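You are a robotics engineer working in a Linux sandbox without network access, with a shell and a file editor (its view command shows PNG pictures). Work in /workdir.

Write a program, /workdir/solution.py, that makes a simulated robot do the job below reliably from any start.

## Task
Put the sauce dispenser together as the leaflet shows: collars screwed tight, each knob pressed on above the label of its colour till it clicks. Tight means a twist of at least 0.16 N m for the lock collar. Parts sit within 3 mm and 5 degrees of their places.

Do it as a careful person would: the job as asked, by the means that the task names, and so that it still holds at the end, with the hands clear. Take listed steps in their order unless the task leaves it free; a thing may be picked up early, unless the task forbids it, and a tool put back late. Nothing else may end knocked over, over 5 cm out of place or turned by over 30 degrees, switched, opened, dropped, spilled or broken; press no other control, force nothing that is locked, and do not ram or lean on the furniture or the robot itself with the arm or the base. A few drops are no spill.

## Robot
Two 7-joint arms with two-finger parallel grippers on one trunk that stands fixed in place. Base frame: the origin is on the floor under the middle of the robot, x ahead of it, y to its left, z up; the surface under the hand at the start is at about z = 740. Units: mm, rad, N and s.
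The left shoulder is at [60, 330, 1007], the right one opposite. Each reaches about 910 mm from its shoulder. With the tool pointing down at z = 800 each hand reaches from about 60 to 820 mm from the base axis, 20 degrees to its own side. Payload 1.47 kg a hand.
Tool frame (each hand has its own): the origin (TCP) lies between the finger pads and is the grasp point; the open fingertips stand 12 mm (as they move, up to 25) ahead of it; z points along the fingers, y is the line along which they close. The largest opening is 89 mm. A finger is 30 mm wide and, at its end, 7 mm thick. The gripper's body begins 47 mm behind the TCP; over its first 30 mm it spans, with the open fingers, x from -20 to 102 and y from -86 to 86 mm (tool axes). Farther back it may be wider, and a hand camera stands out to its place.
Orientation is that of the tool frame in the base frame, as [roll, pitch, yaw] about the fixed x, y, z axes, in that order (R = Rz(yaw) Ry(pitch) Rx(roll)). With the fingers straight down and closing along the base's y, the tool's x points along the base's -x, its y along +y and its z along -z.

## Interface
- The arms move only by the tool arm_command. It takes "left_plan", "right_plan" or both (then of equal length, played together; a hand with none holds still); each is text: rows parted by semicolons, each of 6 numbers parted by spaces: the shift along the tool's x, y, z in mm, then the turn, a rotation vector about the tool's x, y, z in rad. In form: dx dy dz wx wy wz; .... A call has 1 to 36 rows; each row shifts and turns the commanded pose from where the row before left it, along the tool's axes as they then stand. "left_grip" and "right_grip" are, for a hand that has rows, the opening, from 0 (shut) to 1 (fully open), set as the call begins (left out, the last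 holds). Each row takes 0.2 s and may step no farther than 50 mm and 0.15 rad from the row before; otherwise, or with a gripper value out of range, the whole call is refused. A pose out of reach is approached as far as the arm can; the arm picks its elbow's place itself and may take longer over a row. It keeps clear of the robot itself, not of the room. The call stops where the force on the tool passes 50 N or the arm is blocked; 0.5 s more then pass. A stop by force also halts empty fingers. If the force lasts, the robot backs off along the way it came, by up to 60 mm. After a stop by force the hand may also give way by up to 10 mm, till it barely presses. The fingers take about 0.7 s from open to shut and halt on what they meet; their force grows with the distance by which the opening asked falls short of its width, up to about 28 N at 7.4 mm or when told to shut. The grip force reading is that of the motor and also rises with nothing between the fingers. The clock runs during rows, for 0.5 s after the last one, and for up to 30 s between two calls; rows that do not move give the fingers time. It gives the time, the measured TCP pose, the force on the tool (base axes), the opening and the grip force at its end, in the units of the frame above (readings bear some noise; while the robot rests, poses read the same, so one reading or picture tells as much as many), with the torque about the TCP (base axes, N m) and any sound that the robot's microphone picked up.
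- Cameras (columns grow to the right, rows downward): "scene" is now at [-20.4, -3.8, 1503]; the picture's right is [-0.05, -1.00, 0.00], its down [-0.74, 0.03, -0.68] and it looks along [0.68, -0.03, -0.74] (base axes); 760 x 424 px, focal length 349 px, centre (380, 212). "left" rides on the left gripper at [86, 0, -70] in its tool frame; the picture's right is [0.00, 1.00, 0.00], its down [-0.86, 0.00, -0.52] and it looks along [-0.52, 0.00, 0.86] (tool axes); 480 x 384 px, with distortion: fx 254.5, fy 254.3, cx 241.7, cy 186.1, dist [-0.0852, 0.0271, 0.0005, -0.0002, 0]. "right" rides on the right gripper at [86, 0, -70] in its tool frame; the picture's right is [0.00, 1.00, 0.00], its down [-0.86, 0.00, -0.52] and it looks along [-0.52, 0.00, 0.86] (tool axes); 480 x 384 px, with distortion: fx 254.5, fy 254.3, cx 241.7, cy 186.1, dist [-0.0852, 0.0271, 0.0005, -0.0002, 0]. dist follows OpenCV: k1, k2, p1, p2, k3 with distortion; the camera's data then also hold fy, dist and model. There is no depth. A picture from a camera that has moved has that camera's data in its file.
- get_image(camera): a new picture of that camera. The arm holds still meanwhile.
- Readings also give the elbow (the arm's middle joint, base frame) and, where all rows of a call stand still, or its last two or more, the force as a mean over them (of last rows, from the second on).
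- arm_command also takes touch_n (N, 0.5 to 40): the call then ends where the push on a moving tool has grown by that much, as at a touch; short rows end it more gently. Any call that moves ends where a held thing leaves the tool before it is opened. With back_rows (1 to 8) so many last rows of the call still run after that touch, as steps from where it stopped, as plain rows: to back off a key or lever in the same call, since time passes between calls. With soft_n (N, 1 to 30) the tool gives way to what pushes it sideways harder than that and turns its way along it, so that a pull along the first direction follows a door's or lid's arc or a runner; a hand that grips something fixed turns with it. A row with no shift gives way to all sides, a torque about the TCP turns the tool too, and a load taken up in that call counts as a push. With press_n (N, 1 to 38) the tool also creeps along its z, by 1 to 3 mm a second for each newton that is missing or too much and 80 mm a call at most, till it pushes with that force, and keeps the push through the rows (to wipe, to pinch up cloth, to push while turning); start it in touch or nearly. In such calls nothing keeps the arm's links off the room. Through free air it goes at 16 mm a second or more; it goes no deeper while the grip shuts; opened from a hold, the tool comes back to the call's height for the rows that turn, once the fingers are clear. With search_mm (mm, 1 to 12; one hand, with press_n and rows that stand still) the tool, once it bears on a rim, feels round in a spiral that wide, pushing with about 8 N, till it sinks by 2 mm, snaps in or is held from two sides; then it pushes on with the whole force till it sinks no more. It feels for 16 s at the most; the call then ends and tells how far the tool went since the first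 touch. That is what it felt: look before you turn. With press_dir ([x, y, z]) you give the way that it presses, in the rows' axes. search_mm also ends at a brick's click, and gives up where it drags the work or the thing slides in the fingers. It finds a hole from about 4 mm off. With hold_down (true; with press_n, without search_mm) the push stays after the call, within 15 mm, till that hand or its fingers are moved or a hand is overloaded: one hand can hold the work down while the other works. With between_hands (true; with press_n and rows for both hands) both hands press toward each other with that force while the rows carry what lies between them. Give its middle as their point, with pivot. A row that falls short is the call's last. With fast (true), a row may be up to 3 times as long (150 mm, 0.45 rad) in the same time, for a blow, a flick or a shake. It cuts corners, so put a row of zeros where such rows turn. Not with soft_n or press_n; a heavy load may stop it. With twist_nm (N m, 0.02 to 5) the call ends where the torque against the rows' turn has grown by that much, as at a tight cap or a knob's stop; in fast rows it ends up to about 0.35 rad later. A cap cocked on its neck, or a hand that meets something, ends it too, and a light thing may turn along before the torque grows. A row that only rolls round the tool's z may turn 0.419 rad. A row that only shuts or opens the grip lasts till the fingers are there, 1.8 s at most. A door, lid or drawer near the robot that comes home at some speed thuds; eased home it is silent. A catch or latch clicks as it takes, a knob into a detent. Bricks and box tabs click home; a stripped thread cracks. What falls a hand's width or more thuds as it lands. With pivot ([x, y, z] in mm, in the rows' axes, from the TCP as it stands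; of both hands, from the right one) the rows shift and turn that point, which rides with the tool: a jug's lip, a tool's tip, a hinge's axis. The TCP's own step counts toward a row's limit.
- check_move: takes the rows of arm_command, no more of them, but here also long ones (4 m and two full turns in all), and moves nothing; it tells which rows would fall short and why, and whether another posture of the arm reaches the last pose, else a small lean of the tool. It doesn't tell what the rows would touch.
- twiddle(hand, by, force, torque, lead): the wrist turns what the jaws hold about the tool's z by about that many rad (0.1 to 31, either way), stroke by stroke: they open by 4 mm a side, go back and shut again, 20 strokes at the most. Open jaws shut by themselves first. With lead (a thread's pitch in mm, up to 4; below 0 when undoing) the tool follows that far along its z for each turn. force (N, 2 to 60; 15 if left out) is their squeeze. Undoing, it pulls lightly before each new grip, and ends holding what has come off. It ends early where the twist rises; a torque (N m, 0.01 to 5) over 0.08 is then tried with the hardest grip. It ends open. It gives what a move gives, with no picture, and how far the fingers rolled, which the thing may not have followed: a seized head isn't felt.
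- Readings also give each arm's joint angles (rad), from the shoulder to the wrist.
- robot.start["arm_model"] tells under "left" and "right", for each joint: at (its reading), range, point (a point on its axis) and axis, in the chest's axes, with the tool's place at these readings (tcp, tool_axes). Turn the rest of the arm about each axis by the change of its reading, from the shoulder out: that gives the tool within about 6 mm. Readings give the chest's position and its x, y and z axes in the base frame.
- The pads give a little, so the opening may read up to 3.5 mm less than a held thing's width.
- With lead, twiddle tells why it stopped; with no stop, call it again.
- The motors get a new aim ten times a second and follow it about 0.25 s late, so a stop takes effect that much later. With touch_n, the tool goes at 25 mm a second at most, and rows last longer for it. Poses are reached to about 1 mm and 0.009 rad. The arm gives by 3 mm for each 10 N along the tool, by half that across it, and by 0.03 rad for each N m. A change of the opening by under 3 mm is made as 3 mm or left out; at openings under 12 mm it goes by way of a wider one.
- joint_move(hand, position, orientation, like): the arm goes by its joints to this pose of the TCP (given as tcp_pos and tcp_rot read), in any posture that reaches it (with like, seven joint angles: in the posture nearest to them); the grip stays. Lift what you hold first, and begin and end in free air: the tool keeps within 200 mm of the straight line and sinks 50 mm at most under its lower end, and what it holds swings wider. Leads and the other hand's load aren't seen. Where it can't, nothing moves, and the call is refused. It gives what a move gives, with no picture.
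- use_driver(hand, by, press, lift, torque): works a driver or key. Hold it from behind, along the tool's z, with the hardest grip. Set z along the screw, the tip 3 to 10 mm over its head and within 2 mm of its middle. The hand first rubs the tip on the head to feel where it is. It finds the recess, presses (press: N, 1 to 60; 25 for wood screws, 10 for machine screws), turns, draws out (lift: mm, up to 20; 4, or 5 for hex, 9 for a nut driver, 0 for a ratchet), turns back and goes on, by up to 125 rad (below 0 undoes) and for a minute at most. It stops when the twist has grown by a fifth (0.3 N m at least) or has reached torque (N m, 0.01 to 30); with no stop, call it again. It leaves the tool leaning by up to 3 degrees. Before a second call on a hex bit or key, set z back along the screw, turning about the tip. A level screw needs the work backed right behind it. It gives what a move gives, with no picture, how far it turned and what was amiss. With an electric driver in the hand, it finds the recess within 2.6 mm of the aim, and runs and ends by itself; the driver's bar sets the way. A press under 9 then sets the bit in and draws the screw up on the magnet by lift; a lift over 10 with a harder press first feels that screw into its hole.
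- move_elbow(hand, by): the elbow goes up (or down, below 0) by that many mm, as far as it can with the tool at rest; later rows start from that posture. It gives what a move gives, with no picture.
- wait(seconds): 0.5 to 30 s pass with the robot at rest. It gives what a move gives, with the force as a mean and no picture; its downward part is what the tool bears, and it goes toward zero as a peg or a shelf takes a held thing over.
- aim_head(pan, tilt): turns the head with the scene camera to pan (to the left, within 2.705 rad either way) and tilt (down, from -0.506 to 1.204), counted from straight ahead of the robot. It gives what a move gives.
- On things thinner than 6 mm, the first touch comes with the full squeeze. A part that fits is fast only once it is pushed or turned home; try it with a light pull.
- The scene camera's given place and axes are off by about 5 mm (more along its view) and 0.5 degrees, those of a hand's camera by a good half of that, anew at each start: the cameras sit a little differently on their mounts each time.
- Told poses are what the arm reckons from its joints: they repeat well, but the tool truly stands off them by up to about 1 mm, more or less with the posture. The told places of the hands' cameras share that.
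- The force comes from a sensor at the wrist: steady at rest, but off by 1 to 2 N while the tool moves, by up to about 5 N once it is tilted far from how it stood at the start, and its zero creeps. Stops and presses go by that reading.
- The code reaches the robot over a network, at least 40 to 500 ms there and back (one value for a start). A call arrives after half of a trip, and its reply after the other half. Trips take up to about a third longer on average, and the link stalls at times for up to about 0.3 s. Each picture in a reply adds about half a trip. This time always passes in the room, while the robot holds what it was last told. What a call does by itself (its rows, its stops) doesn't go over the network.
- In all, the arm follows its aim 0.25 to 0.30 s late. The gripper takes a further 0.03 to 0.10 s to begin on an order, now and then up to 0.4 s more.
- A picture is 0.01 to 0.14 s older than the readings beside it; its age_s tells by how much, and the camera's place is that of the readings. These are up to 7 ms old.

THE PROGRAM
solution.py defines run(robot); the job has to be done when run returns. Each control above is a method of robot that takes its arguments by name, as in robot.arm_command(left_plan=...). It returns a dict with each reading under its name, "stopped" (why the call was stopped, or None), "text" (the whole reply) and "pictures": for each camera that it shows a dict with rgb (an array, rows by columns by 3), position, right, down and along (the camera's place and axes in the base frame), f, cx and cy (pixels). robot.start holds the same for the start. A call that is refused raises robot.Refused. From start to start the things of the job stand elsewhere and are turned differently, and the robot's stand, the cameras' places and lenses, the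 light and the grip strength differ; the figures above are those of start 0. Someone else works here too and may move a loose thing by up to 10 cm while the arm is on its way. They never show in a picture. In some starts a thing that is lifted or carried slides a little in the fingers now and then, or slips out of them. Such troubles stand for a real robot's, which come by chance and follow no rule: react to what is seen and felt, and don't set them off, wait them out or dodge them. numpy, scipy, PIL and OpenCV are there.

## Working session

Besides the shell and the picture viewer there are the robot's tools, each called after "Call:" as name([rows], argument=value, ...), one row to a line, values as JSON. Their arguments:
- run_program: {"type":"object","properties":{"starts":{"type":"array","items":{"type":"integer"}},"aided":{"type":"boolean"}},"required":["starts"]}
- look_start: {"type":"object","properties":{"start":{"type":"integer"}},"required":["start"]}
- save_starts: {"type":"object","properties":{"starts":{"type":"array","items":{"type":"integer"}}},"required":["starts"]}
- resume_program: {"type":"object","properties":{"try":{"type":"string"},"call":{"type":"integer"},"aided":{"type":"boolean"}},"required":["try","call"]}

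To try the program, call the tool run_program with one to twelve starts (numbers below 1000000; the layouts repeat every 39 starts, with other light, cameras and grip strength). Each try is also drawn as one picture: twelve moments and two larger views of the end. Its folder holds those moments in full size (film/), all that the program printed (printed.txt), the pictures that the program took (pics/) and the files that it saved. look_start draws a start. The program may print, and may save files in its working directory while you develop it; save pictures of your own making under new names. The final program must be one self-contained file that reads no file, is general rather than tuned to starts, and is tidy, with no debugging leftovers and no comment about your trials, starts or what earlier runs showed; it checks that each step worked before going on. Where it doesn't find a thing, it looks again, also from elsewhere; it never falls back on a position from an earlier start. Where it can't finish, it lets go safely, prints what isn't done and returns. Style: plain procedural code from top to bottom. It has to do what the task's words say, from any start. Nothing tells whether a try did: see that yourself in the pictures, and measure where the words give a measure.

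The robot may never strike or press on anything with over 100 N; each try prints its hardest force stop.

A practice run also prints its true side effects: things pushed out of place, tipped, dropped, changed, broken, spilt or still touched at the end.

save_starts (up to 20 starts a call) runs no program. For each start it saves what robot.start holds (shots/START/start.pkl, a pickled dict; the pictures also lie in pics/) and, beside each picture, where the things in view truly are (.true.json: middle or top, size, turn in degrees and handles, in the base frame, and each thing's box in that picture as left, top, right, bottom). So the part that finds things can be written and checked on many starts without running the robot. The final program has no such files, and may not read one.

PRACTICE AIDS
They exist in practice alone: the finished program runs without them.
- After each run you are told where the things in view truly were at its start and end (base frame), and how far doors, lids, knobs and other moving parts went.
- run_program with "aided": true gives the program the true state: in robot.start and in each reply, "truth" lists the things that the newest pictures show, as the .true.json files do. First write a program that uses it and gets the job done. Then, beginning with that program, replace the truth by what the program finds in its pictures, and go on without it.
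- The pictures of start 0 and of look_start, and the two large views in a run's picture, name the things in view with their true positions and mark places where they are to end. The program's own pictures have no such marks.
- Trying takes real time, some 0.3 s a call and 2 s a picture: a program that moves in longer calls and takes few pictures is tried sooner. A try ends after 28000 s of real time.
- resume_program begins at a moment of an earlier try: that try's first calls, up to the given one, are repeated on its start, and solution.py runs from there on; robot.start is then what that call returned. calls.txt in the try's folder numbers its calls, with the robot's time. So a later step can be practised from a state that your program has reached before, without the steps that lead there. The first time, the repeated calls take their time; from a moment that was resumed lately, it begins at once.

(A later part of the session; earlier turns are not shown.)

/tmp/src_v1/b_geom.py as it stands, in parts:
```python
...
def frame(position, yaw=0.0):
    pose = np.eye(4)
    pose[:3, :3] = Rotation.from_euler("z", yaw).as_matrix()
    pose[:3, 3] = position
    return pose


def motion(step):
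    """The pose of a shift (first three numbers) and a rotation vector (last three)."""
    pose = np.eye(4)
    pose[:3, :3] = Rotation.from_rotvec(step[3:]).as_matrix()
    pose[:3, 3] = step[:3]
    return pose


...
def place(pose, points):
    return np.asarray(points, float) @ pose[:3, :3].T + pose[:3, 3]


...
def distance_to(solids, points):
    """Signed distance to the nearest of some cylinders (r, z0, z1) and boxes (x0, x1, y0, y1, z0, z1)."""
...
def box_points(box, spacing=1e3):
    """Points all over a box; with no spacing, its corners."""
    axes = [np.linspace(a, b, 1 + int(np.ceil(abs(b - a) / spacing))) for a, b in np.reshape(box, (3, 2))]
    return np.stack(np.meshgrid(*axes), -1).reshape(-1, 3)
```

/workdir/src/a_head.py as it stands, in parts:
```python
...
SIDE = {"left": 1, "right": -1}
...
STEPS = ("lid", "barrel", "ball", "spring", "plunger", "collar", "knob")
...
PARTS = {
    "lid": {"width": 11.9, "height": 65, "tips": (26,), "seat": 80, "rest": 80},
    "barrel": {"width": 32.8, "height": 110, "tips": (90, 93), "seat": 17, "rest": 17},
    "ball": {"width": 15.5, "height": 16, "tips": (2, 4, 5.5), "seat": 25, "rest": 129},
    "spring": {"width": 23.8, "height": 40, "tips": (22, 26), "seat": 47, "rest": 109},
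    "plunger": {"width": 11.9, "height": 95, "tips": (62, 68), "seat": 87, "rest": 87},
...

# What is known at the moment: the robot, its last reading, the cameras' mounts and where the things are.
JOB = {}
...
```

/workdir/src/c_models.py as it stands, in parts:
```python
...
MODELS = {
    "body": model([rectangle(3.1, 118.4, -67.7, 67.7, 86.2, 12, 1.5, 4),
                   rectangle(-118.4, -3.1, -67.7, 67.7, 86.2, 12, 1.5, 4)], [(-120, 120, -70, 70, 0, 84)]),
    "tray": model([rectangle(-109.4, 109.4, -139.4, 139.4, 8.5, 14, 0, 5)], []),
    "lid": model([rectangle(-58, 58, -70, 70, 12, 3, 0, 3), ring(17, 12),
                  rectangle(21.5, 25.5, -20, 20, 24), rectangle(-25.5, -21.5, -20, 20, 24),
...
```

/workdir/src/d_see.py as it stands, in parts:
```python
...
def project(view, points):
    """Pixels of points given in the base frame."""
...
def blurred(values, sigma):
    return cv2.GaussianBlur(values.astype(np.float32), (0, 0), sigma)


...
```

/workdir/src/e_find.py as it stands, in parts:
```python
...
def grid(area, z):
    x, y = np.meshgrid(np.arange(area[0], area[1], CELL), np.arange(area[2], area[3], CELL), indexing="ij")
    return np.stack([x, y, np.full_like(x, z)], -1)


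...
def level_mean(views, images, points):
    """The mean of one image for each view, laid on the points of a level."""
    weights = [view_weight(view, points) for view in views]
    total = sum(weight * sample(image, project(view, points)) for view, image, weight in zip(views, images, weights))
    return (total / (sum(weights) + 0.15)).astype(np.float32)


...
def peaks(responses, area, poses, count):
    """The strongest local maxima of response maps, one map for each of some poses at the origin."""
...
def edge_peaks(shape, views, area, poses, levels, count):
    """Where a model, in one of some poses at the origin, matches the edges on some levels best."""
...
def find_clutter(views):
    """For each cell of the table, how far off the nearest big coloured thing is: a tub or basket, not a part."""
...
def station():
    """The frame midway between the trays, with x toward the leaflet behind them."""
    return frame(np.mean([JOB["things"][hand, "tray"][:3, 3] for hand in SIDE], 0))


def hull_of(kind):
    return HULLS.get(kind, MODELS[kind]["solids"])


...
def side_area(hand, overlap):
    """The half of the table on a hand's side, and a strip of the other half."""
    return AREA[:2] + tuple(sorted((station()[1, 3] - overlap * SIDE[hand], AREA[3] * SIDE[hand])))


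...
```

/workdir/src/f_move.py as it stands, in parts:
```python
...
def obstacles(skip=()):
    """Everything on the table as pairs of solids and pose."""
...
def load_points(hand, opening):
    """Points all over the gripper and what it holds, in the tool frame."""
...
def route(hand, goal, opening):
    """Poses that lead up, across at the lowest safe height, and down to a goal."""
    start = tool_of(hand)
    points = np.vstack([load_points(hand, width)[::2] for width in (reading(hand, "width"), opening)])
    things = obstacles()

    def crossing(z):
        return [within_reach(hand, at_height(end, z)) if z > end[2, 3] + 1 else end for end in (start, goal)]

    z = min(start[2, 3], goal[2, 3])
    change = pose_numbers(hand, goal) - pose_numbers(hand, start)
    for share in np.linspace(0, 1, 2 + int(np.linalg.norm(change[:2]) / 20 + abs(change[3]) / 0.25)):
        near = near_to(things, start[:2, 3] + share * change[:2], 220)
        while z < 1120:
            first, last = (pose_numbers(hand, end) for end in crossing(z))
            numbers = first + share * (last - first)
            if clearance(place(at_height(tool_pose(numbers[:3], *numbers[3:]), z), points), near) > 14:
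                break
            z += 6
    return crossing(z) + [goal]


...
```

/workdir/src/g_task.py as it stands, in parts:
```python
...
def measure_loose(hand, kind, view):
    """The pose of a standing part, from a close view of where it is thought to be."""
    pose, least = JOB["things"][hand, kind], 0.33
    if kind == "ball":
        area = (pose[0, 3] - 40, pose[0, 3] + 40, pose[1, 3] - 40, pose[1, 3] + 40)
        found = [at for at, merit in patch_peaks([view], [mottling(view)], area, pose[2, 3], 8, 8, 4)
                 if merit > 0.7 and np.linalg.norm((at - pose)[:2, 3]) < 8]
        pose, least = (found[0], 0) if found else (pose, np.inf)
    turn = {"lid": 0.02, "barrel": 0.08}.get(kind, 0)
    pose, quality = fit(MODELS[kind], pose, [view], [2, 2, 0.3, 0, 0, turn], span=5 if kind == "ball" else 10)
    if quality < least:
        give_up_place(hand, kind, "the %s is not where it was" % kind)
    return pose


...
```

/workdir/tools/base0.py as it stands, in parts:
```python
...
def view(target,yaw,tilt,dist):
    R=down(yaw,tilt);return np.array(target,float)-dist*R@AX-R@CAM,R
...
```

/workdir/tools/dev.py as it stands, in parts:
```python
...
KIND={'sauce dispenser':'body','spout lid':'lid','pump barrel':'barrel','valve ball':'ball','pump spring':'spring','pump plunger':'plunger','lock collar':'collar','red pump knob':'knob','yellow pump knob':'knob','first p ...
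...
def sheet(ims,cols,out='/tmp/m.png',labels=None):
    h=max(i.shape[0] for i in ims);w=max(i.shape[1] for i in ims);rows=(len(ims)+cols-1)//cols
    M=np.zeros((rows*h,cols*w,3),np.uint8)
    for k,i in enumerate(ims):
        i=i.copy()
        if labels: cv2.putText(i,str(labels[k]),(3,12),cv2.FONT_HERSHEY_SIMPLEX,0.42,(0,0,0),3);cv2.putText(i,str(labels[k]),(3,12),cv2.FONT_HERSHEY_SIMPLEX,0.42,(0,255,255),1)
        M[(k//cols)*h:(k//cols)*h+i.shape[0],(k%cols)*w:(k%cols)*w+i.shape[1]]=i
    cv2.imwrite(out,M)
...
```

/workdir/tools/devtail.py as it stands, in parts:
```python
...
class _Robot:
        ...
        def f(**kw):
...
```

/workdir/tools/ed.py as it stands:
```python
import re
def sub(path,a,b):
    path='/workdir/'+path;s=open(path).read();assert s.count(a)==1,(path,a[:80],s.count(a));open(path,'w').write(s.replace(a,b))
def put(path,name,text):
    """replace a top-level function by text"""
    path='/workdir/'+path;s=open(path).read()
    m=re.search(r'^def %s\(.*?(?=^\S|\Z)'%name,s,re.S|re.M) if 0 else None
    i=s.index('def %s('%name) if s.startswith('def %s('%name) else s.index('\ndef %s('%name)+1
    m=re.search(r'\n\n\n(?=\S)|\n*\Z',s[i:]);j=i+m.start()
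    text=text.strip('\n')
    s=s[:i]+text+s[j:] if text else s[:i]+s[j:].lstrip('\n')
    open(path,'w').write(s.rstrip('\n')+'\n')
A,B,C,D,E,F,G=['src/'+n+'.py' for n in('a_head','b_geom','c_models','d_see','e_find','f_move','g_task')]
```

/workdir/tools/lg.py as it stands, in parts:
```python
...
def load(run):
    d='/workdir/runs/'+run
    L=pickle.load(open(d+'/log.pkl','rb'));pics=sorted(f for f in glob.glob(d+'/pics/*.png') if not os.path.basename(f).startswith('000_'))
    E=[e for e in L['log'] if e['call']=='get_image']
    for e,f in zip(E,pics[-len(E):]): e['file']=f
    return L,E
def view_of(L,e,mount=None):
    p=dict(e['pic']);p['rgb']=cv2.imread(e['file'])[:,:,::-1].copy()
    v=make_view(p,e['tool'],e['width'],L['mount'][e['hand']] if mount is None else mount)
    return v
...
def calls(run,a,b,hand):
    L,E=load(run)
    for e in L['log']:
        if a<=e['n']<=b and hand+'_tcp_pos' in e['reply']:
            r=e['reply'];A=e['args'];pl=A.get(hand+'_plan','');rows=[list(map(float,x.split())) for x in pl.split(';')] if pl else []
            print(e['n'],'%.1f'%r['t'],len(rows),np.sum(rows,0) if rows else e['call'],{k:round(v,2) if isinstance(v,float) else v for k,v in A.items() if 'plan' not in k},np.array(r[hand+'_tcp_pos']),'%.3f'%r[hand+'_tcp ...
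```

View /workdir/runs/020_start11/film.png

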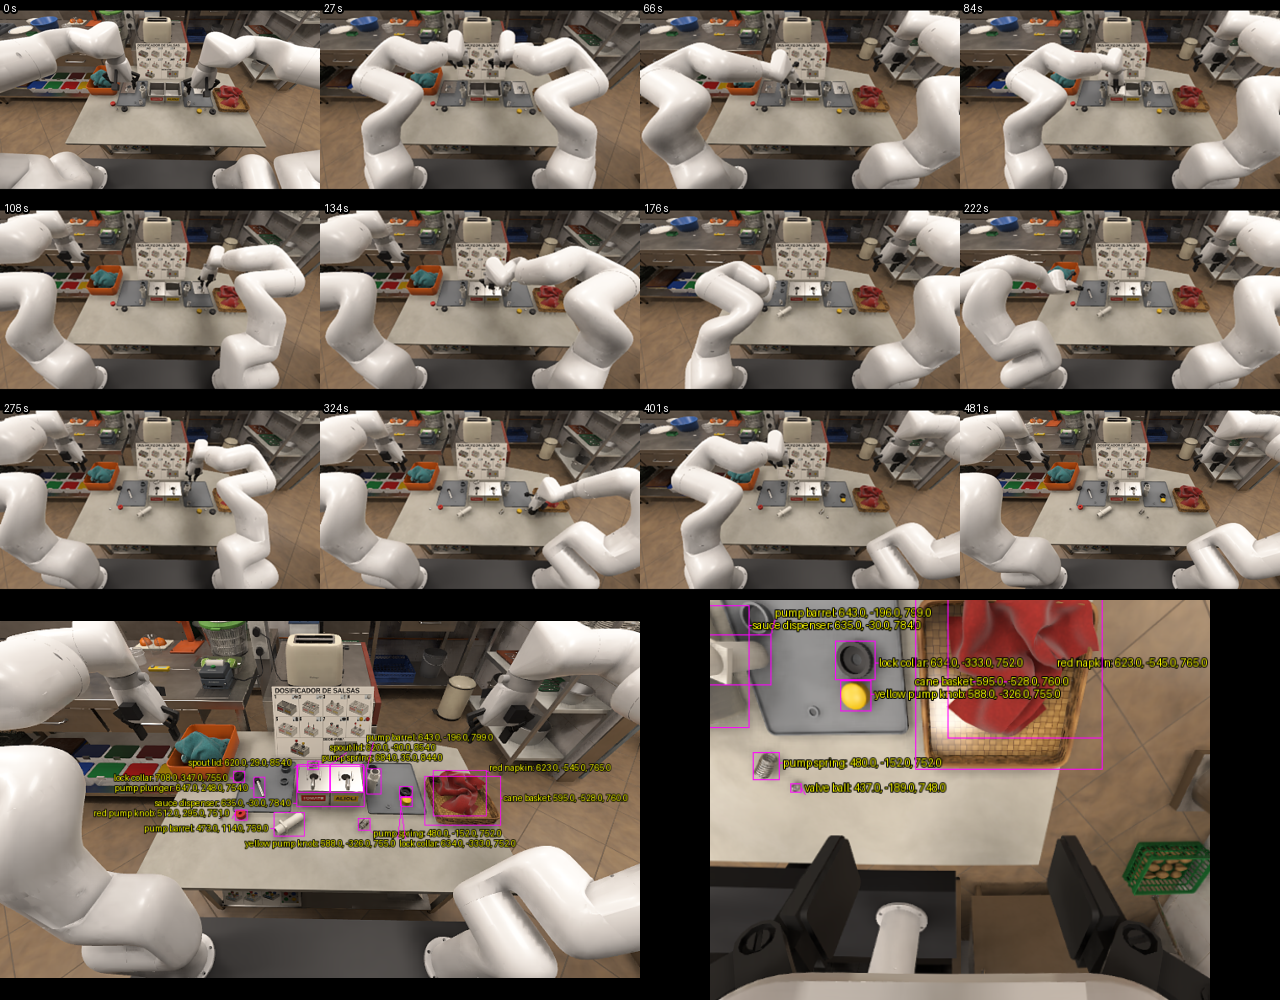

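```bash
cd /workdir; cat > /tmp/a.py <<'E'
exec(open('/workdir/tools/lg.py').read())
for run,names in (('020_start13',('second pump tray','pump barrel','spout lid')),('020_start11',('laundry basket','pump barrel'))):
    L,E=load(run);last={}
    for e in E:
        for t in e['reply']['truth']:
            if t['name'] in names and (t['centre'][1]<-100 or 'basket' in t['name']):
                c=(t['centre'],t['yaw'])
                if last.get(t['name'])!=c: print(e['n'],e['hand'],e['stage'][-1:],t['name'],c);last[t['name']]=c
E
python3 /tmp/a.py | head -40; grep -n "" runs/020_start13/log.txt | sed -n 12,34p | cut -c1-160; grep -B4 -A2 "slipped" runs/020_start11/log.txt | cut -c1-200
```

```text
4 left [] spout lid ([711.0, -378.0, 777.0], -90.0)
4 left [] pump barrel ([760.0, -265.0, 799.0], -90.0)
7 left [] second pump tray ([670.0, -335.0, 753.0], -90.0)
61 right [('approach', 'right', 'lid')] spout lid ([610.0, -130.0, 882.0], -31.0)
61 right [('approach', 'right', 'lid')] pump barrel ([757.0, -229.0, 799.0], -84.0)
61 right [('approach', 'right', 'lid')] second pump tray ([680.0, -312.0, 753.0], -81.0)
71 right [('look_into_well', 'right', 'lid')] spout lid ([611.0, -130.0, 854.0], -31.0)
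177 right [('pick_up', 'right', 'collar')] spout lid ([611.0, -129.0, 854.0], -31.0)
4 left [] pump barrel ([642.0, -195.0, 799.0], 153.0)
25 right [('find_labels',)] laundry basket ([780.0, 467.0, 782.0], -90.0)
166 right [('pick_up', 'right', 'plunger')] pump barrel ([643.0, -196.0, 799.0], 155.0)
242 left [('final_survey',)] laundry basket ([831.0, 509.0, 782.0], -90.0)
12:  77.3 #45 DONE left lid
13:  84.5 #50   body q 0.63 err [-1.0, -0.0, -1.3] yaw 0.5 tilt 0.0/0
14:  84.5 #51 GRASP right lid [666.66, -377.86, 794.88, 0.0, -0.0, 0.0] tw 0.08 open 29
15:  87.5 #54   loose lid q 0.81 err [0.9, 0.1, -0.7] yaw 0.1 tilt 0.0/0
16:  91.1 #56   feel free z 793.9 F [0.2, -0.2, -0.1] T [0.03, 0.02, 0.01] w 28.8
17:  98.1 #61   held lid q 0.67 err [0.3, 0.9, -0.7] yaw 0.0 tilt 3.8/4
18:  98.1 #61   seated body q 0.92 [567.1, -85.5, 738.5] err [-0.9, 0.5, -1.5] yaw 0.1 tilt 0.0/0
19: 104.5 #66   feel free foot [618.3, -117.2, 821.4] F [0.1, 0.1, -2.0] T [-0.1, 0.06, 0.01] w 12.0
20: 109.0 #71   seated lid q 0.74 [618.1, -117.5, 820.2] err [0.1, 0.3, -1.3] yaw 0.0 tilt 0.4/0
21: 109.0 #71   seated lid q 0.73 [618.1, -117.5, 820.2] err [0.0, 0.4, -1.3] yaw 0.1 tilt 0.2/0
22: 109.0 #71   verify True
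23: 109.0 #71 DONE right lid
24: 109.0 #72 GRASP left barrel [757.73, 105.71, 858.13, -0.31, 0.2, 0.0] tw 0.00 open 50
25: 116.5 #77   loose barrel q 0.64 err [-0.3, 0.0, -0.1] yaw -0.2 tilt 0.0/0
26: 119.3 #79   feel free z 857.3 F [0.0, -0.2, 0.0] T [0.02, 0.01, 0.01] w 49.9
27: 131.0 #87 GRASP left plunger [685.73, 105.04, 830.88, -0.35, -0.0, 0.0] tw 0.00 open 29
28: 134.8 #90   loose plunger q 0.56 err [-0.5, 0.5, 0.4] yaw 0.0 tilt 0.0/0
29: 138.2 #92   feel free z 830.0 F [-0.6, -0.2, -0.2] T [0.03, -0.08, 0.01] w 28.3
30: 153.6 #102   loose spring q 0.70 err [0.1, 0.1, 0.0] yaw 0.0 tilt 0.0/0
31: 153.6 #103 GRASP left spring [615.11, 100.07, 790.9, -0.39, -0.0, 0.0] tw 0.00 open 41
32: 155.4 #106   loose spring q 0.52 err [-1.7, 0.3, 0.0] yaw 0.0 tilt 0.0/0
33: 158.2 #108   feel free z 790.5 F [-0.5, 0.1, -0.3] T [-0.01, -0.07, 0.01] w 40.8
34: 171.1 #116 GRASP left collar [610.41, 190.11, 769.46, -0.25, -0.0, 0.0] tw 0.00 open 60
 257.0 #153 GRASP right barrel [642.41, -195.86, 858.46, 0.23, -0.0, 0.0] tw 0.00 open 50
 264.5 #158   loose barrel q 0.75 err [-0.4, -0.8, -0.6] yaw -0.4 tilt 0.0/0
 268.1 #160   feel free z 858.1 F [0.9, 0.4, 0.6] T [-0.05, 0.13, -0.01] w 50.0
 269.7 #162 STOP stopped in row 4 (right hand): the held thing left the tool; the commanded pose is now the measured one
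 271.4 #162 TROUBLE in ('pick_up', 'right', 'barrel') the barrel slipped out of the fingers
 271.4 #163 GRASP right plunger [707.3, -239.5, 830.88, 0.14, -0.0, 0.0] tw 0.00 open 29
 273.6 #166   loose plunger q 0.58 err [-0.7, -0.2, 0.4] yaw 0.0 tilt 0.0/0
```

```bash
cd /workdir; cat > /tmp/a.py <<'E'
exec(open('/workdir/tools/lg.py').read())
calls('020_start13',52,62,'right')
L,E=load('020_start13')
for e in E:
    if e['n'] in (54,61):
        print(e['n'],[(t['name'],t['centre']) for t in e['reply']['truth']])
        print({k:v[:3,3].round() for k,v in e['things'].items() if k[0]!='left'})
sheet([cv2.imread(e['file']) for e in E if e['n'] in (50,54,61,71)],2)
for r in sorted(glob.glob('/workdir/runs/01[789]_start*/log.pkl')+glob.glob('/workdir/runs/020_start*/log.pkl')):
    LL=pickle.load(open(r,'rb'))['log'];first={};out={}
    for e in LL:
        if e['call']=='get_image':
            for t in e['reply'].get('truth') or []:
                if 'tray' in t['name'] or 'basket' in t['name'] or 'leaflet' in t['name']:
                    c=np.array(t['centre']);f=first.setdefault(t['name'],c)
                    if np.linalg.norm(c-f)>2.5: out.setdefault(t['name'],(e['n'],e['stage'][-1:],(c-f).tolist()))
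    if out: print(r.split('/')[3],out)
E
python3 /tmp/a.py | cut -c1-700
```

```text
53 87.5 9 [ 31.01 255.25  82.34  -0.07  -0.4    0.35] {'right_grip': 0.33} [ 667.2 -379.6  854.5] 0.004 F [0.4 0.  0. ] T0.02 w 28.8  
55 88.4 1 [ 0.13 -1.63 12.86 -0.   -0.    0.  ] {} [ 667.2 -377.4  842.4] -0.005 F [0.3 0.  0. ] T0.01 w 28.8  
56 91.1 10 [ 0.1  -0.02 47.76  0.    0.    0.  ] {'touch_n': 5} [ 667.1 -377.2  793.9] -0.005 F [ 0.2 -0.2 -0.1] T0.01 w 28.8  
57 92.3 2 [0. 0. 0. 0. 0. 0.] {'right_grip': 0.0} [ 666.9 -377.4  793.9] -0.007 F [ 0.5 -0.8 -0.2] T-0.02 w 12.0  
58 94.2 4 [ -0.14   0.01 -35.     0.     0.     0.  ] {} [ 667.2 -377.1  828.6] -0.005 F [ 0.4 -0.4 -2.1] T0.01 w 12.0  
60 98.1 15 [  22.7  -212.88  -73.88   -0.     -0.     -1.04] {} [ 587.4 -167.2  901.8] 1.040 F [ 0.2  0.2 -1.9] T0.01 w 12.0  
62 99.6 3 [-0.3   0.6  18.84 -0.01  0.07 -0.  ] {} [ 588.5 -168.2  883.5] 1.044 F [ 0.1  0.1 -1.4] T0.01 w 12.0  
54 [('sauce dispenser', [568.0, -86.0, 784.0]), ('spout lid', [509.0, -69.0, 854.0]), ('pump barrel', [760.0, 105.0, 799.0]), ('valve ball', [573.0, 243.0, 752.0]), ('pump spring', [615.0, 100.0, 764.0]), ('pump plunger', [685.0, 105.0, 791.0]), ('spout lid', [711.0, -378.0, 777.0]), ('pump barrel', [760.0, -265.0, 799.0]), ('valve ball', [572.0, -405.0, 752.0]), ('pump spring', [550.0, -249.0, 764.0]), ('pump plunger', [685.0, -265.0, 791.0]), ('lock collar', [610.0, 190.0, 752.0]), ('red pump knob', [576.0, 337.0, 751.0]), ('lock collar', [610.0, -350.0, 752.0]), ('yellow pump knob', [512.0, -342.0, 751.0]), ('second pump tray', [670.0, -335.0, 753.0])]
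{('', 'body'): array([567., -86., 739.]), ('right', 'tray'): array([ 670., -334.,  740.]), ('right', 'lid'): array([ 725., -378.,  744.]), ('right', 'barrel'): array([ 760., -265.,  744.]), ('right', 'knob'): array([ 512., -342.,  740.]), ('right', 'collar'): array([ 610., -350.,  744.]), ('right', 'spring'): array([ 549., -248.,  744.]), ('right', 'plunger'): array([ 685., -265.,  744.]), ('right', 'ball'): array([ 570., -404.,  744.])}
61 [('sauce dispenser', [568.0, -86.0, 784.0]), ('spout lid', [509.0, -69.0, 854.0]), ('pump barrel', [760.0, 105.0, 799.0]), ('valve ball', [573.0, 243.0, 752.0]), ('pump spring', [615.0, 100.0, 764.0]), ('pump plunger', [685.0, 105.0, 791.0]), ('spout lid', [610.0, -130.0, 882.0]), ('pump barrel', [757.0, -229.0, 799.0]), ('valve ball', [582.0, -401.0, 752.0]), ('pump spring', [547.0, -246.0, 764.0]), ('pump plunger', [683.0, -240.0, 791.0]), ('lock collar', [610.0, 190.0, 752.0]), ('red pump knob', [576.0, 337.0, 751.0]), ('lock collar', [623.0, -336.0, 752.0]), ('yellow pump knob', [512.0, -342.0, 751.0]), ('second pump tray', [680.0, -312.0, 753.0])]
{('', 'body'): array([567., -86., 739.]), ('right', 'tray'): array([ 670., -334.,  740.]), ('right', 'barrel'): array([ 760., -265.,  744.]), ('right', 'knob'): array([ 512., -342.,  740.]), ('right', 'collar'): array([ 610., -350.,  744.]), ('right', 'spring'): array([ 549., -248.,  744.]), ('right', 'plunger'): array([ 685., -265.,  744.]), ('right', 'ball'): array([ 570., -404.,  744.])}
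019_start2 {'laundry basket': (233, [('final_survey',)], [-3.0, 10.0, 0.0])}
020_start11 {'laundry basket': (242, [('final_survey',)], [51.0, 42.0, 0.0])}
020_start13 {'second pump tray': (61, [('approach', 'right', 'lid')], [10.0, 23.0, 0.0])}
020_start20 {'first pump tray': (88, [('pick_up', 'left', 'plunger')], [6.0, -1.0, 0.0])}
020_start9 {'laundry basket': (198, [('pick_up', 'right', 'plunger')], [1.0, 36.0, 0.0])}
```

View /tmp/m.png

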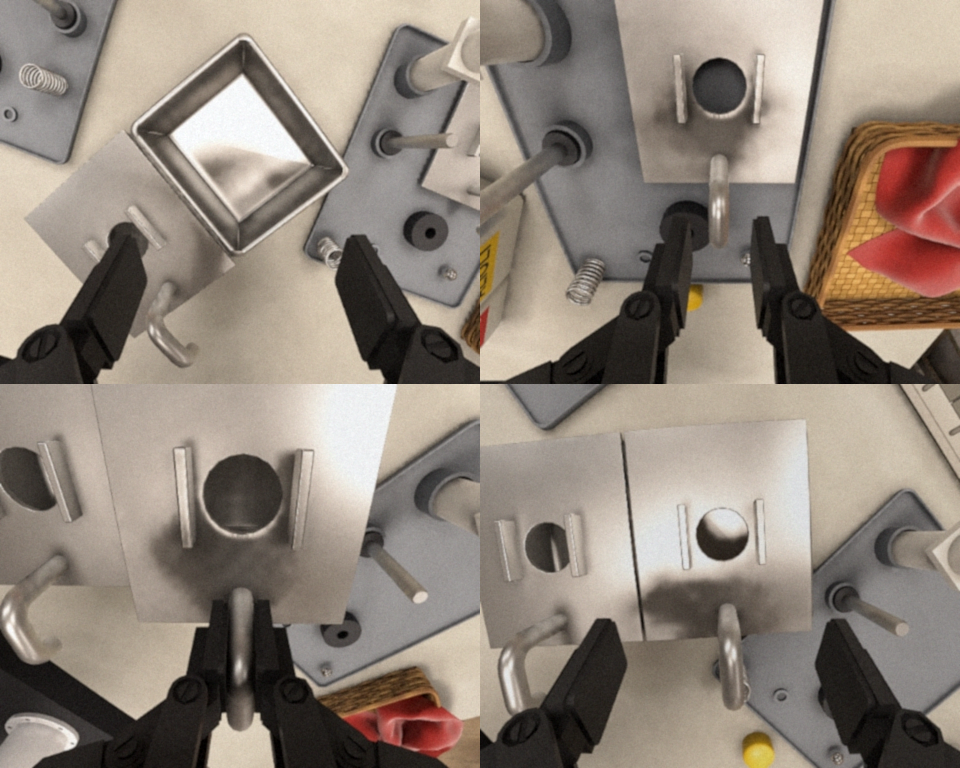

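```bash
cd /workdir; cat > /tmp/a.py <<'E'
exec(open('/workdir/tools/lg.py').read())
for run in ('020_start13','019_start13'):
    L,E=load(run)
    e61=[e for e in E if e['stage'] and e['stage'][-1]==('approach','right','lid')][0];nx=[e for e in E if e['n']>e61['n']][0]
    c=[e for e in L['log'] if e['n']==e61['n']-1][0];p=[e for e in L['log'] if e['n']==e61['n']-3][0]['reply']
    T=frame(p['right_tcp_pos']);T[:3,:3]=Rotation.from_euler('xyz',p['right_tcp_rot']).as_matrix()
    held=e61['held'][1];pts=np.vstack([box_points(b,3) for b in MODELS['lid']['solids'][:1]])
    for row in c['args']['right_plan'].split(';'):
        T=T@motion(np.array(row.split(),float));P=T@held
        S=P@frame((0,-58,58))@motion([0,0,0,-0.066,0,0])@frame((0,58,-58))
        print(T[:3,3],[[round(distance_to(hull_of(k),place(np.linalg.inv(e61['things']['right',k])@X,pts)).min(),1) for X in (P,S)] for k in ('barrel','plunger')])
E
python3 /tmp/a.py | cut -c1-200
```

```text
[ 667.2 -377.1  854.6] [[np.float64(34.7), np.float64(34.7)], [np.float64(48.6), np.float64(48.6)]]
[ 667.2 -377.1  880.6] [[np.float64(35.1), np.float64(34.8)], [np.float64(48.6), np.float64(48.6)]]
[ 667.2 -377.1  906.6] [[np.float64(38.0), np.float64(37.9)], [np.float64(52.7), np.float64(52.2)]]
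[ 664.83 -370.74  906.6 ] [[np.float64(28.7), np.float64(28.5)], [np.float64(46.3), np.float64(45.6)]]
[ 658.49 -353.77  906.6 ] [[np.float64(3.6), np.float64(2.3)], [np.float64(29.9), np.float64(28.2)]]
[ 649.78 -330.44  906.6 ] [[np.float64(2.8), np.float64(-5.5)], [np.float64(20.6), np.float64(16.9)]]
[ 641.08 -307.11  906.6 ] [[np.float64(2.7), np.float64(-5.5)], [np.float64(20.6), np.float64(16.4)]]
[ 632.37 -283.78  906.6 ] [[np.float64(2.7), np.float64(-5.6)], [np.float64(20.6), np.float64(16.4)]]
[ 623.66 -260.44  906.6 ] [[np.float64(3.8), np.float64(2.7)], [np.float64(20.6), np.float64(16.8)]]
[ 614.95 -237.11  906.61] [[np.float64(38.8), np.float64(36.8)], [np.float64(20.6), np.float64(18.1)]]
[ 606.24 -213.78  906.61] [[np.float64(67.3), np.float64(65.3)], [np.float64(34.9), np.float64(34.1)]]
[ 597.53 -190.45  906.61] [[np.float64(93.5), np.float64(92.6)], [np.float64(54.6), np.float64(54.8)]]
[ 591.19 -173.49  906.61] [[np.float64(110.2), np.float64(109.8)], [np.float64(69.0), np.float64(68.6)]]
[ 588.82 -167.12  906.61] [[np.float64(115.8), np.float64(115.6)], [np.float64(75.1), np.float64(74.4)]]
[ 588.82 -167.12  902.15] [[np.float64(114.7), np.float64(114.5)], [np.float64(74.1), np.float64(73.2)]]
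[ 666.4  -377.1   848.77] [[np.float64(34.6), np.float64(34.7)], [np.float64(48.5), np.float64(48.6)]]
[ 666.4 -377.1  876.2] [[np.float64(34.7), np.float64(34.7)], [np.float64(48.6), np.float64(48.6)]]
[ 666.4  -377.1   903.63] [[np.float64(37.7), np.float64(37.7)], [np.float64(51.6), np.float64(51.1)]]
[ 666.4 -377.1  924.2] [[np.float64(42.4), np.float64(39.9)], [np.float64(61.5), np.float64(60.7)]]
[ 664.06 -370.75  924.2 ] [[np.float64(34.3), np.float64(31.0)], [np.float64(56.1), np.float64(54.9)]]
[ 657.81 -353.81  924.2 ] [[np.float64(19.5), np.float64(11.9)], [np.float64(43.4), np.float64(41.1)]]
[ 649.21 -330.52  924.2 ] [[np.float64(19.4), np.float64(11.1)], [np.float64(37.7), np.float64(33.8)]]
[ 640.62 -307.23  924.2 ] [[np.float64(19.7), np.float64(11.4)], [np.float64(37.9), np.float64(33.6)]]
[ 632.03 -283.95  924.2 ] [[np.float64(20.0), np.float64(11.6)], [np.float64(38.0), np.float64(33.8)]]
[ 623.44 -260.66  924.2 ] [[np.float64(20.3), np.float64(12.8)], [np.float64(38.2), np.float64(34.4)]]
[ 614.84 -237.37  924.2 ] [[np.float64(43.7), np.float64(41.1)], [np.float64(38.3), np.float64(35.6)]]
[ 606.25 -214.08  924.19] [[np.float64(74.1), np.float64(72.9)], [np.float64(47.5), np.float64(46.5)]]
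[ 597.66 -190.79  924.19] [[np.float64(100.6), np.float64(99.2)], [np.float64(63.5), np.float64(63.6)]]
[ 591.41 -173.86  924.19] [[np.float64(116.2), np.float64(115.6)], [np.float64(76.1), np.float64(75.9)]]
[ 589.07 -167.5   924.19] [[np.float64(121.5), np.float64(121.2)], [np.float64(81.7), np.float64(81.2)]]
[ 589.07 -167.5   902.03] [[np.float64(114.5), np.float64(114.4)], [np.float64(73.9), np.float64(73.1)]]
```

```bash
cd /workdir; cat > /tmp/a.py <<'E'
exec(open('/workdir/tools/lg.py').read())
for run,t0,t1 in (('020_start11',165,256),):
    L,E=load(run)
    for e in L['log']:
        r=e['reply']
        if 'left_tcp_pos' in r and t0<r['t']<t1 and ('left_plan' in e['args'] or e['call']=='joint_move') and len(e['args'].get('left_plan',';'*9).split(';'))>5:
            print(e['n'],r['t'],e['call'][:5],len(e['args'].get('left_plan','').split(';')),np.array(r['left_tcp_pos']),np.array(r['left_tcp_rot']),np.array(r['left_joint angles']),np.array(r['left_elbow']).round(),r['left_width'],np.array(r['left_wrist_force']))
E
python3 /tmp/a.py | cut -c1-220; ls runs/020_start11/film
```

```text
98 168.8 arm_c 9 [684.6 155.1 830.9] [ 3.14  0.   -0.27] [ 0.46  0.77 -0.28  1.35  0.23  1.05 -0.13] [ 281.  235. 1182.] 29.2 [0.3 0.  0.6]
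102 176.1 arm_c 15 [639.2 246.4 805.9] [-3.13 -0.62  0.43] [ 1.04  0.65 -0.83  2.2   0.05  0.04  0.81] [ 198.  173. 1219.] 11.6 [-2.1 -2.   3.4]
105 181.5 arm_c 12 [ 571.6  470.9 1060.6] [3.14 0.01 0.  ] [ 0.42  0.25 -0.81  1.54  0.19  1.43 -0.4 ] [ 175.  320. 1282.] 88.4 [0.6 0.1 0.7]
107 185.3 arm_c 13 [505.5 165.2 821.6] [ 3.14 -0.4  -0.36] [ 0.83  0.14 -0.42  2.54  0.37  0.08 -0.29] [ 135.  279. 1291.] 88.4 [ 0.3 -0.2  0.2]
111 188.4 arm_c 6 [554.8 148.3 831. ] [ 3.14 -0.   -0.53] [ 0.76  0.39 -0.44  1.98  0.23  0.81 -0.34] [ 189.  238. 1259.] 40.5 [0.6 0.3 0. ]
114 191.8 arm_c 6 [554.3 147.  790.8] [-3.14  0.   -0.53] [ 0.74  0.47 -0.41  2.    0.27  0.72 -0.36] [ 204.  226. 1246.] 40.5 [ 0.5 -0.1  0.3]
118 198.7 arm_c 13 [678.5  25.4 890.9] [-3.14 -0.71 -0.69] [ 0.46  0.52  0.04  1.83  0.87  0.14 -1.02] [ 229.  243. 1236.] 24.5 [0.6 0.1 0.2]
121 204.8 arm_c 15 [ 572.1  470.4 1059.8] [ 3.14 -0.   -0.01] [ 0.38  0.24 -0.75  1.55  0.17  1.42 -0.39] [ 171.  324. 1283.] 88.7 [ 1.  -0.4  0.2]
124 209.0 arm_c 11 [500.4 264.3 805. ] [-3.14  0.01  0.04] [ 0.64  0.22 -0.49  2.32  0.17  0.64  0.06] [ 162.  285. 1283.] 52.7 [ 0.6 -0.3  0.4]
127 212.5 arm_c 6 [502.6 263.3 766.6] [-3.14  0.    0.03] [ 0.65  0.33 -0.48  2.32  0.29  0.55 -0.04] [ 186.  265. 1269.] 52.7 [0.8 0.  0.3]
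131 220.1 arm_c 14 [672.1 338.8 812.5] [-3.14 -0.81 -0.55] [-0.45  0.54  0.44  2.    1.58  0.26 -2.18] [ 241.  393. 1235.] 42.2 [ 0.8 -0.1  0.6]
134 226.2 arm_c 17 [ 569.8  470.3 1060.1] [-3.14  0.   -0.  ] [-0.27  0.17  0.01  1.56 -0.    1.41 -0.27] [ 159.  357. 1286.] 88.7 [ 0.9 -0.1 -0.1]
137 231.4 arm_c 18 [548.6 359.5 807.7] [ 3.14  0.   -1.56] [-0.23  0.31  0.17  2.15 -0.08  0.69 -1.56] [ 196.  353. 1271.] 52.7 [1.2 0.1 0.6]
140 234.9 arm_c 6 [547.1 360.  767.7] [ 3.14  0.   -1.56] [-0.22  0.39  0.16  2.17 -0.11  0.59 -1.54] [ 218.  357. 1258.] 52.7 [ 0.3 -0.2  0.5]
144 245.3 arm_c 25 [441.  234.7 822. ] [ 3.14 -0.66  0.33] [-0.38  0.48  1.15  2.65  1.37 -0.98 -0.55] [ 222.  342. 1256.] 35.7 [0.6 0.1 0. ]
147 249.3 arm_c 6 [ 440.9  234.8 1019.3] [ 3.13 -0.66  0.33] [-1.12  0.52  2.08  2.29  1.94 -1.24 -1.34] [ 155.  422. 1274.] 88.7 [ 0.   0.2 -0.1]
148 253.3 joint 1 [ 569.6  470.3 1060.8] [-3.14 -0.   -0.  ] [ 0.2   0.19 -0.53  1.56  0.1   1.41 -0.34] [ 164.  336. 1286.] 88.7 [0.7 0.1 0.5]
00_0s.png
01_27s.png
02_66s.png
03_84s.png
04_108s.png
05_134s.png
06_176s.png
07_222s.png
08_275s.png
09_324s.png
10_401s.png
11_481s.png
```

```bash
cd /workdir
cat > /tmp/e.py <<'E'
exec(open('/workdir/tools/ed.py').read())
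sub(F,'load_points(hand, width)[::2]','load_points(hand, width)')
sub(F,'points), near) > 14:','points), near) > margin:')
sub(F,'''    things = obstacles()

    def crossing''','''    things = obstacles()
    margin = 28 if "lid" in JOB["held"].get(hand, ())[:1] else 16

    def crossing''')
E
python3 /tmp/e.py
cat > tools/fallen.py <<'E'
exec(open('/workdir/tools/lg.py').read())
RUNS=['019_start2']+['020_start%d'%s for s in (9,11,13,16,20)]
def scenes(runs=RUNS):
    """per run and hand: survey views, truths, close views; sets JOB"""
    for run in runs:
        L,E=load(run)
        E0=[e for e in E[:12]]
        JOB.clear();JOB.update(things={},misses={(h,k):[] for h in SIDE for k in STEPS},done=[],held={},mount=L['mount'])
        JOB['clutter']=find_clutter([view_of(L,e) for e in E0])
        for h in SIDE:
            S=[e for e in E if e['stage'] and e['stage'][0][0]=='final_survey' and e['hand']==h]
            C=[e for e in E if e['stage'] and e['stage'][0][0]=='final_close' and e['hand']==h]
            JOB['things']={k:v for k,v in S[0]['things'].items() if k[1] in('body','tray','lid')}
            JOB['done']=[(x,'lid') for x in SIDE];JOB['colour']={'left':'red','right':'yellow'}
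            T=[t for t in {(t['name'],tuple(t['centre'])):t for e in S for t in e['reply']['truth']}.values() if KIND.get(t['name']) in STEPS[1:]]
            yield run,h,[view_of(L,e) for e in S],T,[view_of(L,e) for e in C]
def own(T,h): return [t for t in T if (t['centre'][1]-station()[1,3])*SIDE[h]>0]
def close_view(C,t): return min(C,key=lambda v:np.linalg.norm(v['eye'][:2]-t['centre'][:2]))
E
cat > /tmp/a.py <<'E'
exec(open('/workdir/tools/fallen.py').read())
ims=[];lab=[]
for run,h,V,T,C in scenes():
    for t in own(T,h):
        k=KIND[t['name']]
        if k in('collar','knob') or (k=='spring' and t['tilt']>20):
            v=close_view(C,t);c=project(v,np.array(t['centre']));x,y=int(np.clip(c[0]-50,0,380)),int(np.clip(c[1]-50,0,284))
            ims.append(cv2.resize((255*(v['rgb'][y:y+100,x:x+100,::-1]/255)**0.7).astype(np.uint8),None,fx=1.6,fy=1.6));lab.append('%s%s t%d z%d'%(run[9:],h[0],t['tilt'],t['centre'][2]))
sheet(ims,9,labels=lab)
E
python3 /tmp/a.py
```

```text
(no output)
```

View /tmp/m.png

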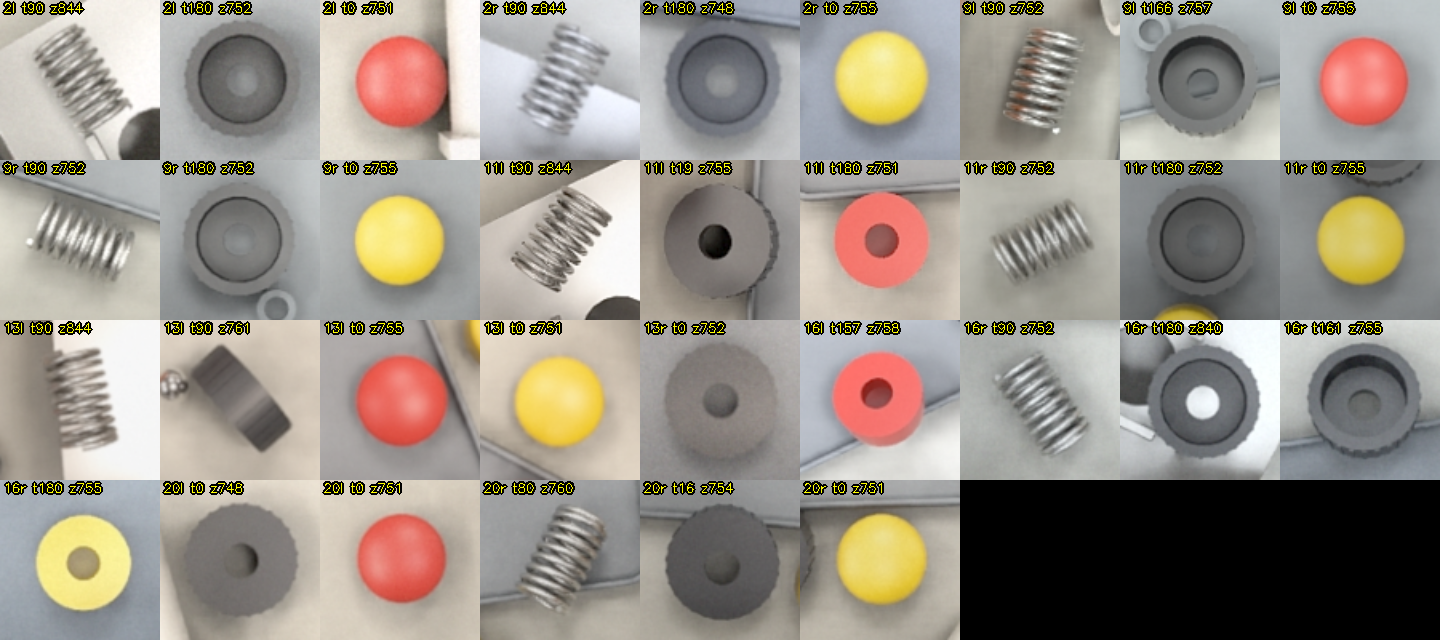

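```bash
cd /workdir; cat > /tmp/e.py <<'E'
exec(open('/workdir/tools/ed.py').read())
sub(A,'''# What is known at the moment''','''# The ways in which a fallen part may lie: how far it is tipped, and how high its foot then is over the floor.
LIES = {"barrel": [(1.524, 16.8)], "spring": [(np.pi / 2, 12)], "plunger": [(1.657, 13.8)],
        "collar": [(np.pi / 2, 22.1), (np.pi, 17)], "knob": [(1.7, 17.7), (np.pi, 22)]}

# What is known at the moment''')
put(E,'patch_peaks','''
def patch_peaks(kind, views, images, area, poses, level, count):
    """Where the images, laid on a level, are high over a part in one of some poses and low round it."""
    mean, responses = level_mean(views, images, grid(area, level)), []
    for pose in poses:
        gap = distance_to(hull_of(kind), place(np.linalg.inv(pose), grid((-32, 33, -32, 33), level)))
        inside, around = gap < -1.5, (gap > 3) & (gap < 10)
        responses.append(cv2.filter2D(mean, -1, inside / inside.sum() - around / around.sum()))
    return peaks(responses, area, poses, count)
''')
E
python3 /tmp/e.py
cat > /tmp/a.py <<'E'
exec(open('/workdir/tools/fallen.py').read())
import time
def lie_poses(kind,lie,floor):
    angle,foot=lie
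    tipped=motion([-PARTS[kind]["height"]/2*np.sin(angle),0,floor+foot,0,angle,0])
    return [frame((0,0,0),yaw)@tipped for yaw in np.arange(0,2*np.pi,np.pi/24)]
def mid(k,p): return place(p,(0,0,PARTS[k]['height']/2))
def stripes(view):
    light = blurred(np.log(view["rgb"].mean(-1) + 30), 0.8)
    d=blurred(np.abs(cv2.Laplacian(light,-1)),1.5)
    return np.log(np.maximum(d/np.median(d),1))
def dark(view):
    l=np.log(view['smooth'].max(-1)+10);return np.median(l)-l
for run,h,V,T,C in scenes():
    for t in own(T,h):
        k=KIND[t['name']]
        if k in LIES and 60<t['tilt']<120:
            floor=832 if t['centre'][2]>820 else 742;P=lie_poses(k,LIES[k][0],floor);area=side_area(h,130);t0=time.time()
            def rank(R):
                d=[np.linalg.norm(mid(k,p if not isinstance(p,tuple) else p[0])[:2]-t['centre'][:2]) for p in R];i=int(np.argmin(d))
                return 'rank %d d %.0f'%(i,d[i])+(' m %.2f other %.2f'%(R[i][1],R[1 if i==0 else 0][1]) if isinstance(R[0],tuple) else '')
            if k=='barrel': out=[rank(edge_peaks(MODELS[k],V,area,P,np.add(lv,floor),30)) for lv in((18,),(18,37))]
            if k=='plunger': out=[rank(edge_peaks(MODELS[k],V,area,P,np.add(lv,floor),30)) for lv in((10,),(10,23))]+[rank(patch_peaks(k,V,[dark(v) for v in V],area,P,floor+12,30))]
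            if k=='spring': out=[rank(patch_peaks(k,V,[f(v) for v in V],area,P[:24],floor+12,30)) for f in(mottling,stripes)]
            if k=='collar': out=[rank(patch_peaks(k,V,[dark(v) for v in V],area,P[:24],floor+22,30))]
            print(run,h,k,t['centre'],t['tilt'],out,'%.1fs'%(time.time()-t0))
E
python3 /tmp/a.py | sort -k3,3 | cut -c1-200
```

```text
019_start2 left barrel [512.0, 309.0, 759.0] 87 ['rank 0 d 2', 'rank 0 d 1'] 2.9s
019_start2 right barrel [611.0, -318.0, 763.0] 87 ['rank 0 d 1', 'rank 0 d 1'] 2.8s
020_start11 left barrel [473.0, 114.0, 759.0] 87 ['rank 0 d 4', 'rank 0 d 1'] 3.2s
020_start13 left barrel [751.0, 215.0, 763.0] 87 ['rank 0 d 2', 'rank 0 d 2'] 2.9s
020_start16 left barrel [620.0, 169.0, 763.0] 87 ['rank 0 d 0', 'rank 0 d 0'] 3.0s
020_start16 right barrel [692.0, -393.0, 763.0] 87 ['rank 2 d 1', 'rank 0 d 1'] 2.8s
020_start20 left barrel [512.0, 183.0, 759.0] 87 ['rank 0 d 2', 'rank 0 d 1'] 2.8s
020_start20 right barrel [480.0, -360.0, 759.0] 87 ['rank 0 d 3', 'rank 0 d 0'] 2.9s
020_start9 left barrel [712.0, 351.0, 766.0] 84 ['rank 0 d 2', 'rank 0 d 2'] 2.7s
020_start9 right barrel [672.0, -301.0, 763.0] 87 ['rank 2 d 4', 'rank 0 d 1'] 3.2s
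020_start13 left collar [481.0, 245.0, 761.0] 90 ['rank 2 d 4 m 0.62 other 0.68'] 0.3s
019_start2 left plunger [598.0, 296.0, 750.0] 95 ['rank 0 d 2', 'rank 23 d 7', 'rank 2 d 18 m 0.71 other 0.74'] 3.3s
019_start2 right plunger [667.0, -427.0, 754.0] 95 ['rank 1 d 3', 'rank 1 d 8', 'rank 11 d 19 m 0.38 other 0.60'] 3.1s
020_start11 left plunger [647.0, 248.0, 754.0] 95 ['rank 4 d 5', 'rank 3 d 1', 'rank 15 d 15 m 0.44 other 1.22'] 3.4s
020_start11 right plunger [731.0, -36.0, 750.0] 95 ['rank 26 d 103', 'rank 5 d 131', 'rank 19 d 29 m 0.30 other 0.46'] 3.6s
020_start13 left plunger [430.0, 91.0, 750.0] 95 ['rank 1 d 3', 'rank 8 d 2', 'rank 15 d 24 m 0.40 other 0.65'] 3.2s
020_start16 left plunger [694.0, 199.0, 754.0] 95 ['rank 1 d 0', 'rank 4 d 0', 'rank 8 d 17 m 0.35 other 0.59'] 3.3s
020_start16 right plunger [491.0, -164.0, 842.0] 95 ['rank 3 d 2', 'rank 6 d 3', 'rank 13 d 19 m 0.46 other 0.63'] 3.2s
020_start20 left plunger [674.0, 167.0, 754.0] 95 ['rank 0 d 2', 'rank 3 d 2', 'rank 3 d 19 m 0.43 other 0.50'] 3.0s
020_start20 right plunger [842.0, -139.0, 750.0] 95 ['rank 19 d 5', 'rank 0 d 9', 'rank 11 d 26 m 0.38 other 0.52'] 3.4s
020_start9 left plunger [745.0, 59.0, 750.0] 95 ['rank 3 d 10', 'rank 4 d 3', 'rank 23 d 15 m 0.40 other 0.64'] 3.2s
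020_start9 right plunger [746.0, -87.0, 750.0] 95 ['rank 16 d 7', 'rank 0 d 2', 'rank 7 d 14 m 0.43 other 0.59'] 4.0s
019_start2 left spring [600.0, -8.0, 844.0] 90 ['rank 0 d 8 m 1.06 other 1.00', 'rank 0 d 5 m 1.39 other 0.98'] 0.7s
019_start2 right spring [614.0, -150.0, 844.0] 90 ['rank 0 d 2 m 1.82 other 1.23', 'rank 0 d 0 m 2.02 other 1.37'] 0.6s
020_start11 left spring [684.0, 35.0, 844.0] 90 ['rank 0 d 2 m 2.22 other 1.66', 'rank 0 d 2 m 2.21 other 2.02'] 0.6s
020_start11 right spring [480.0, -152.0, 752.0] 90 ['rank 0 d 0 m 1.93 other 1.44', 'rank 0 d 0 m 2.33 other 1.50'] 0.6s
020_start13 left spring [539.0, 0.0, 844.0] 90 ['rank 0 d 8 m 1.49 other 1.36', 'rank 0 d 4 m 1.63 other 1.62'] 0.6s
020_start16 right spring [447.0, -291.0, 752.0] 90 ['rank 0 d 1 m 1.55 other 1.25', 'rank 0 d 1 m 1.96 other 1.38'] 0.6s
020_start20 right spring [594.0, -405.0, 760.0] 80 ['rank 0 d 2 m 1.67 other 1.22', 'rank 0 d 1 m 2.13 other 1.48'] 0.6s
020_start9 left spring [659.0, 423.0, 752.0] 90 ['rank 0 d 2 m 1.99 other 1.65', 'rank 0 d 2 m 2.44 other 1.89'] 0.6s
020_start9 right spring [463.0, -201.0, 752.0] 90 ['rank 0 d 1 m 1.91 other 1.52', 'rank 0 d 3 m 1.82 other 1.67'] 0.7s
```

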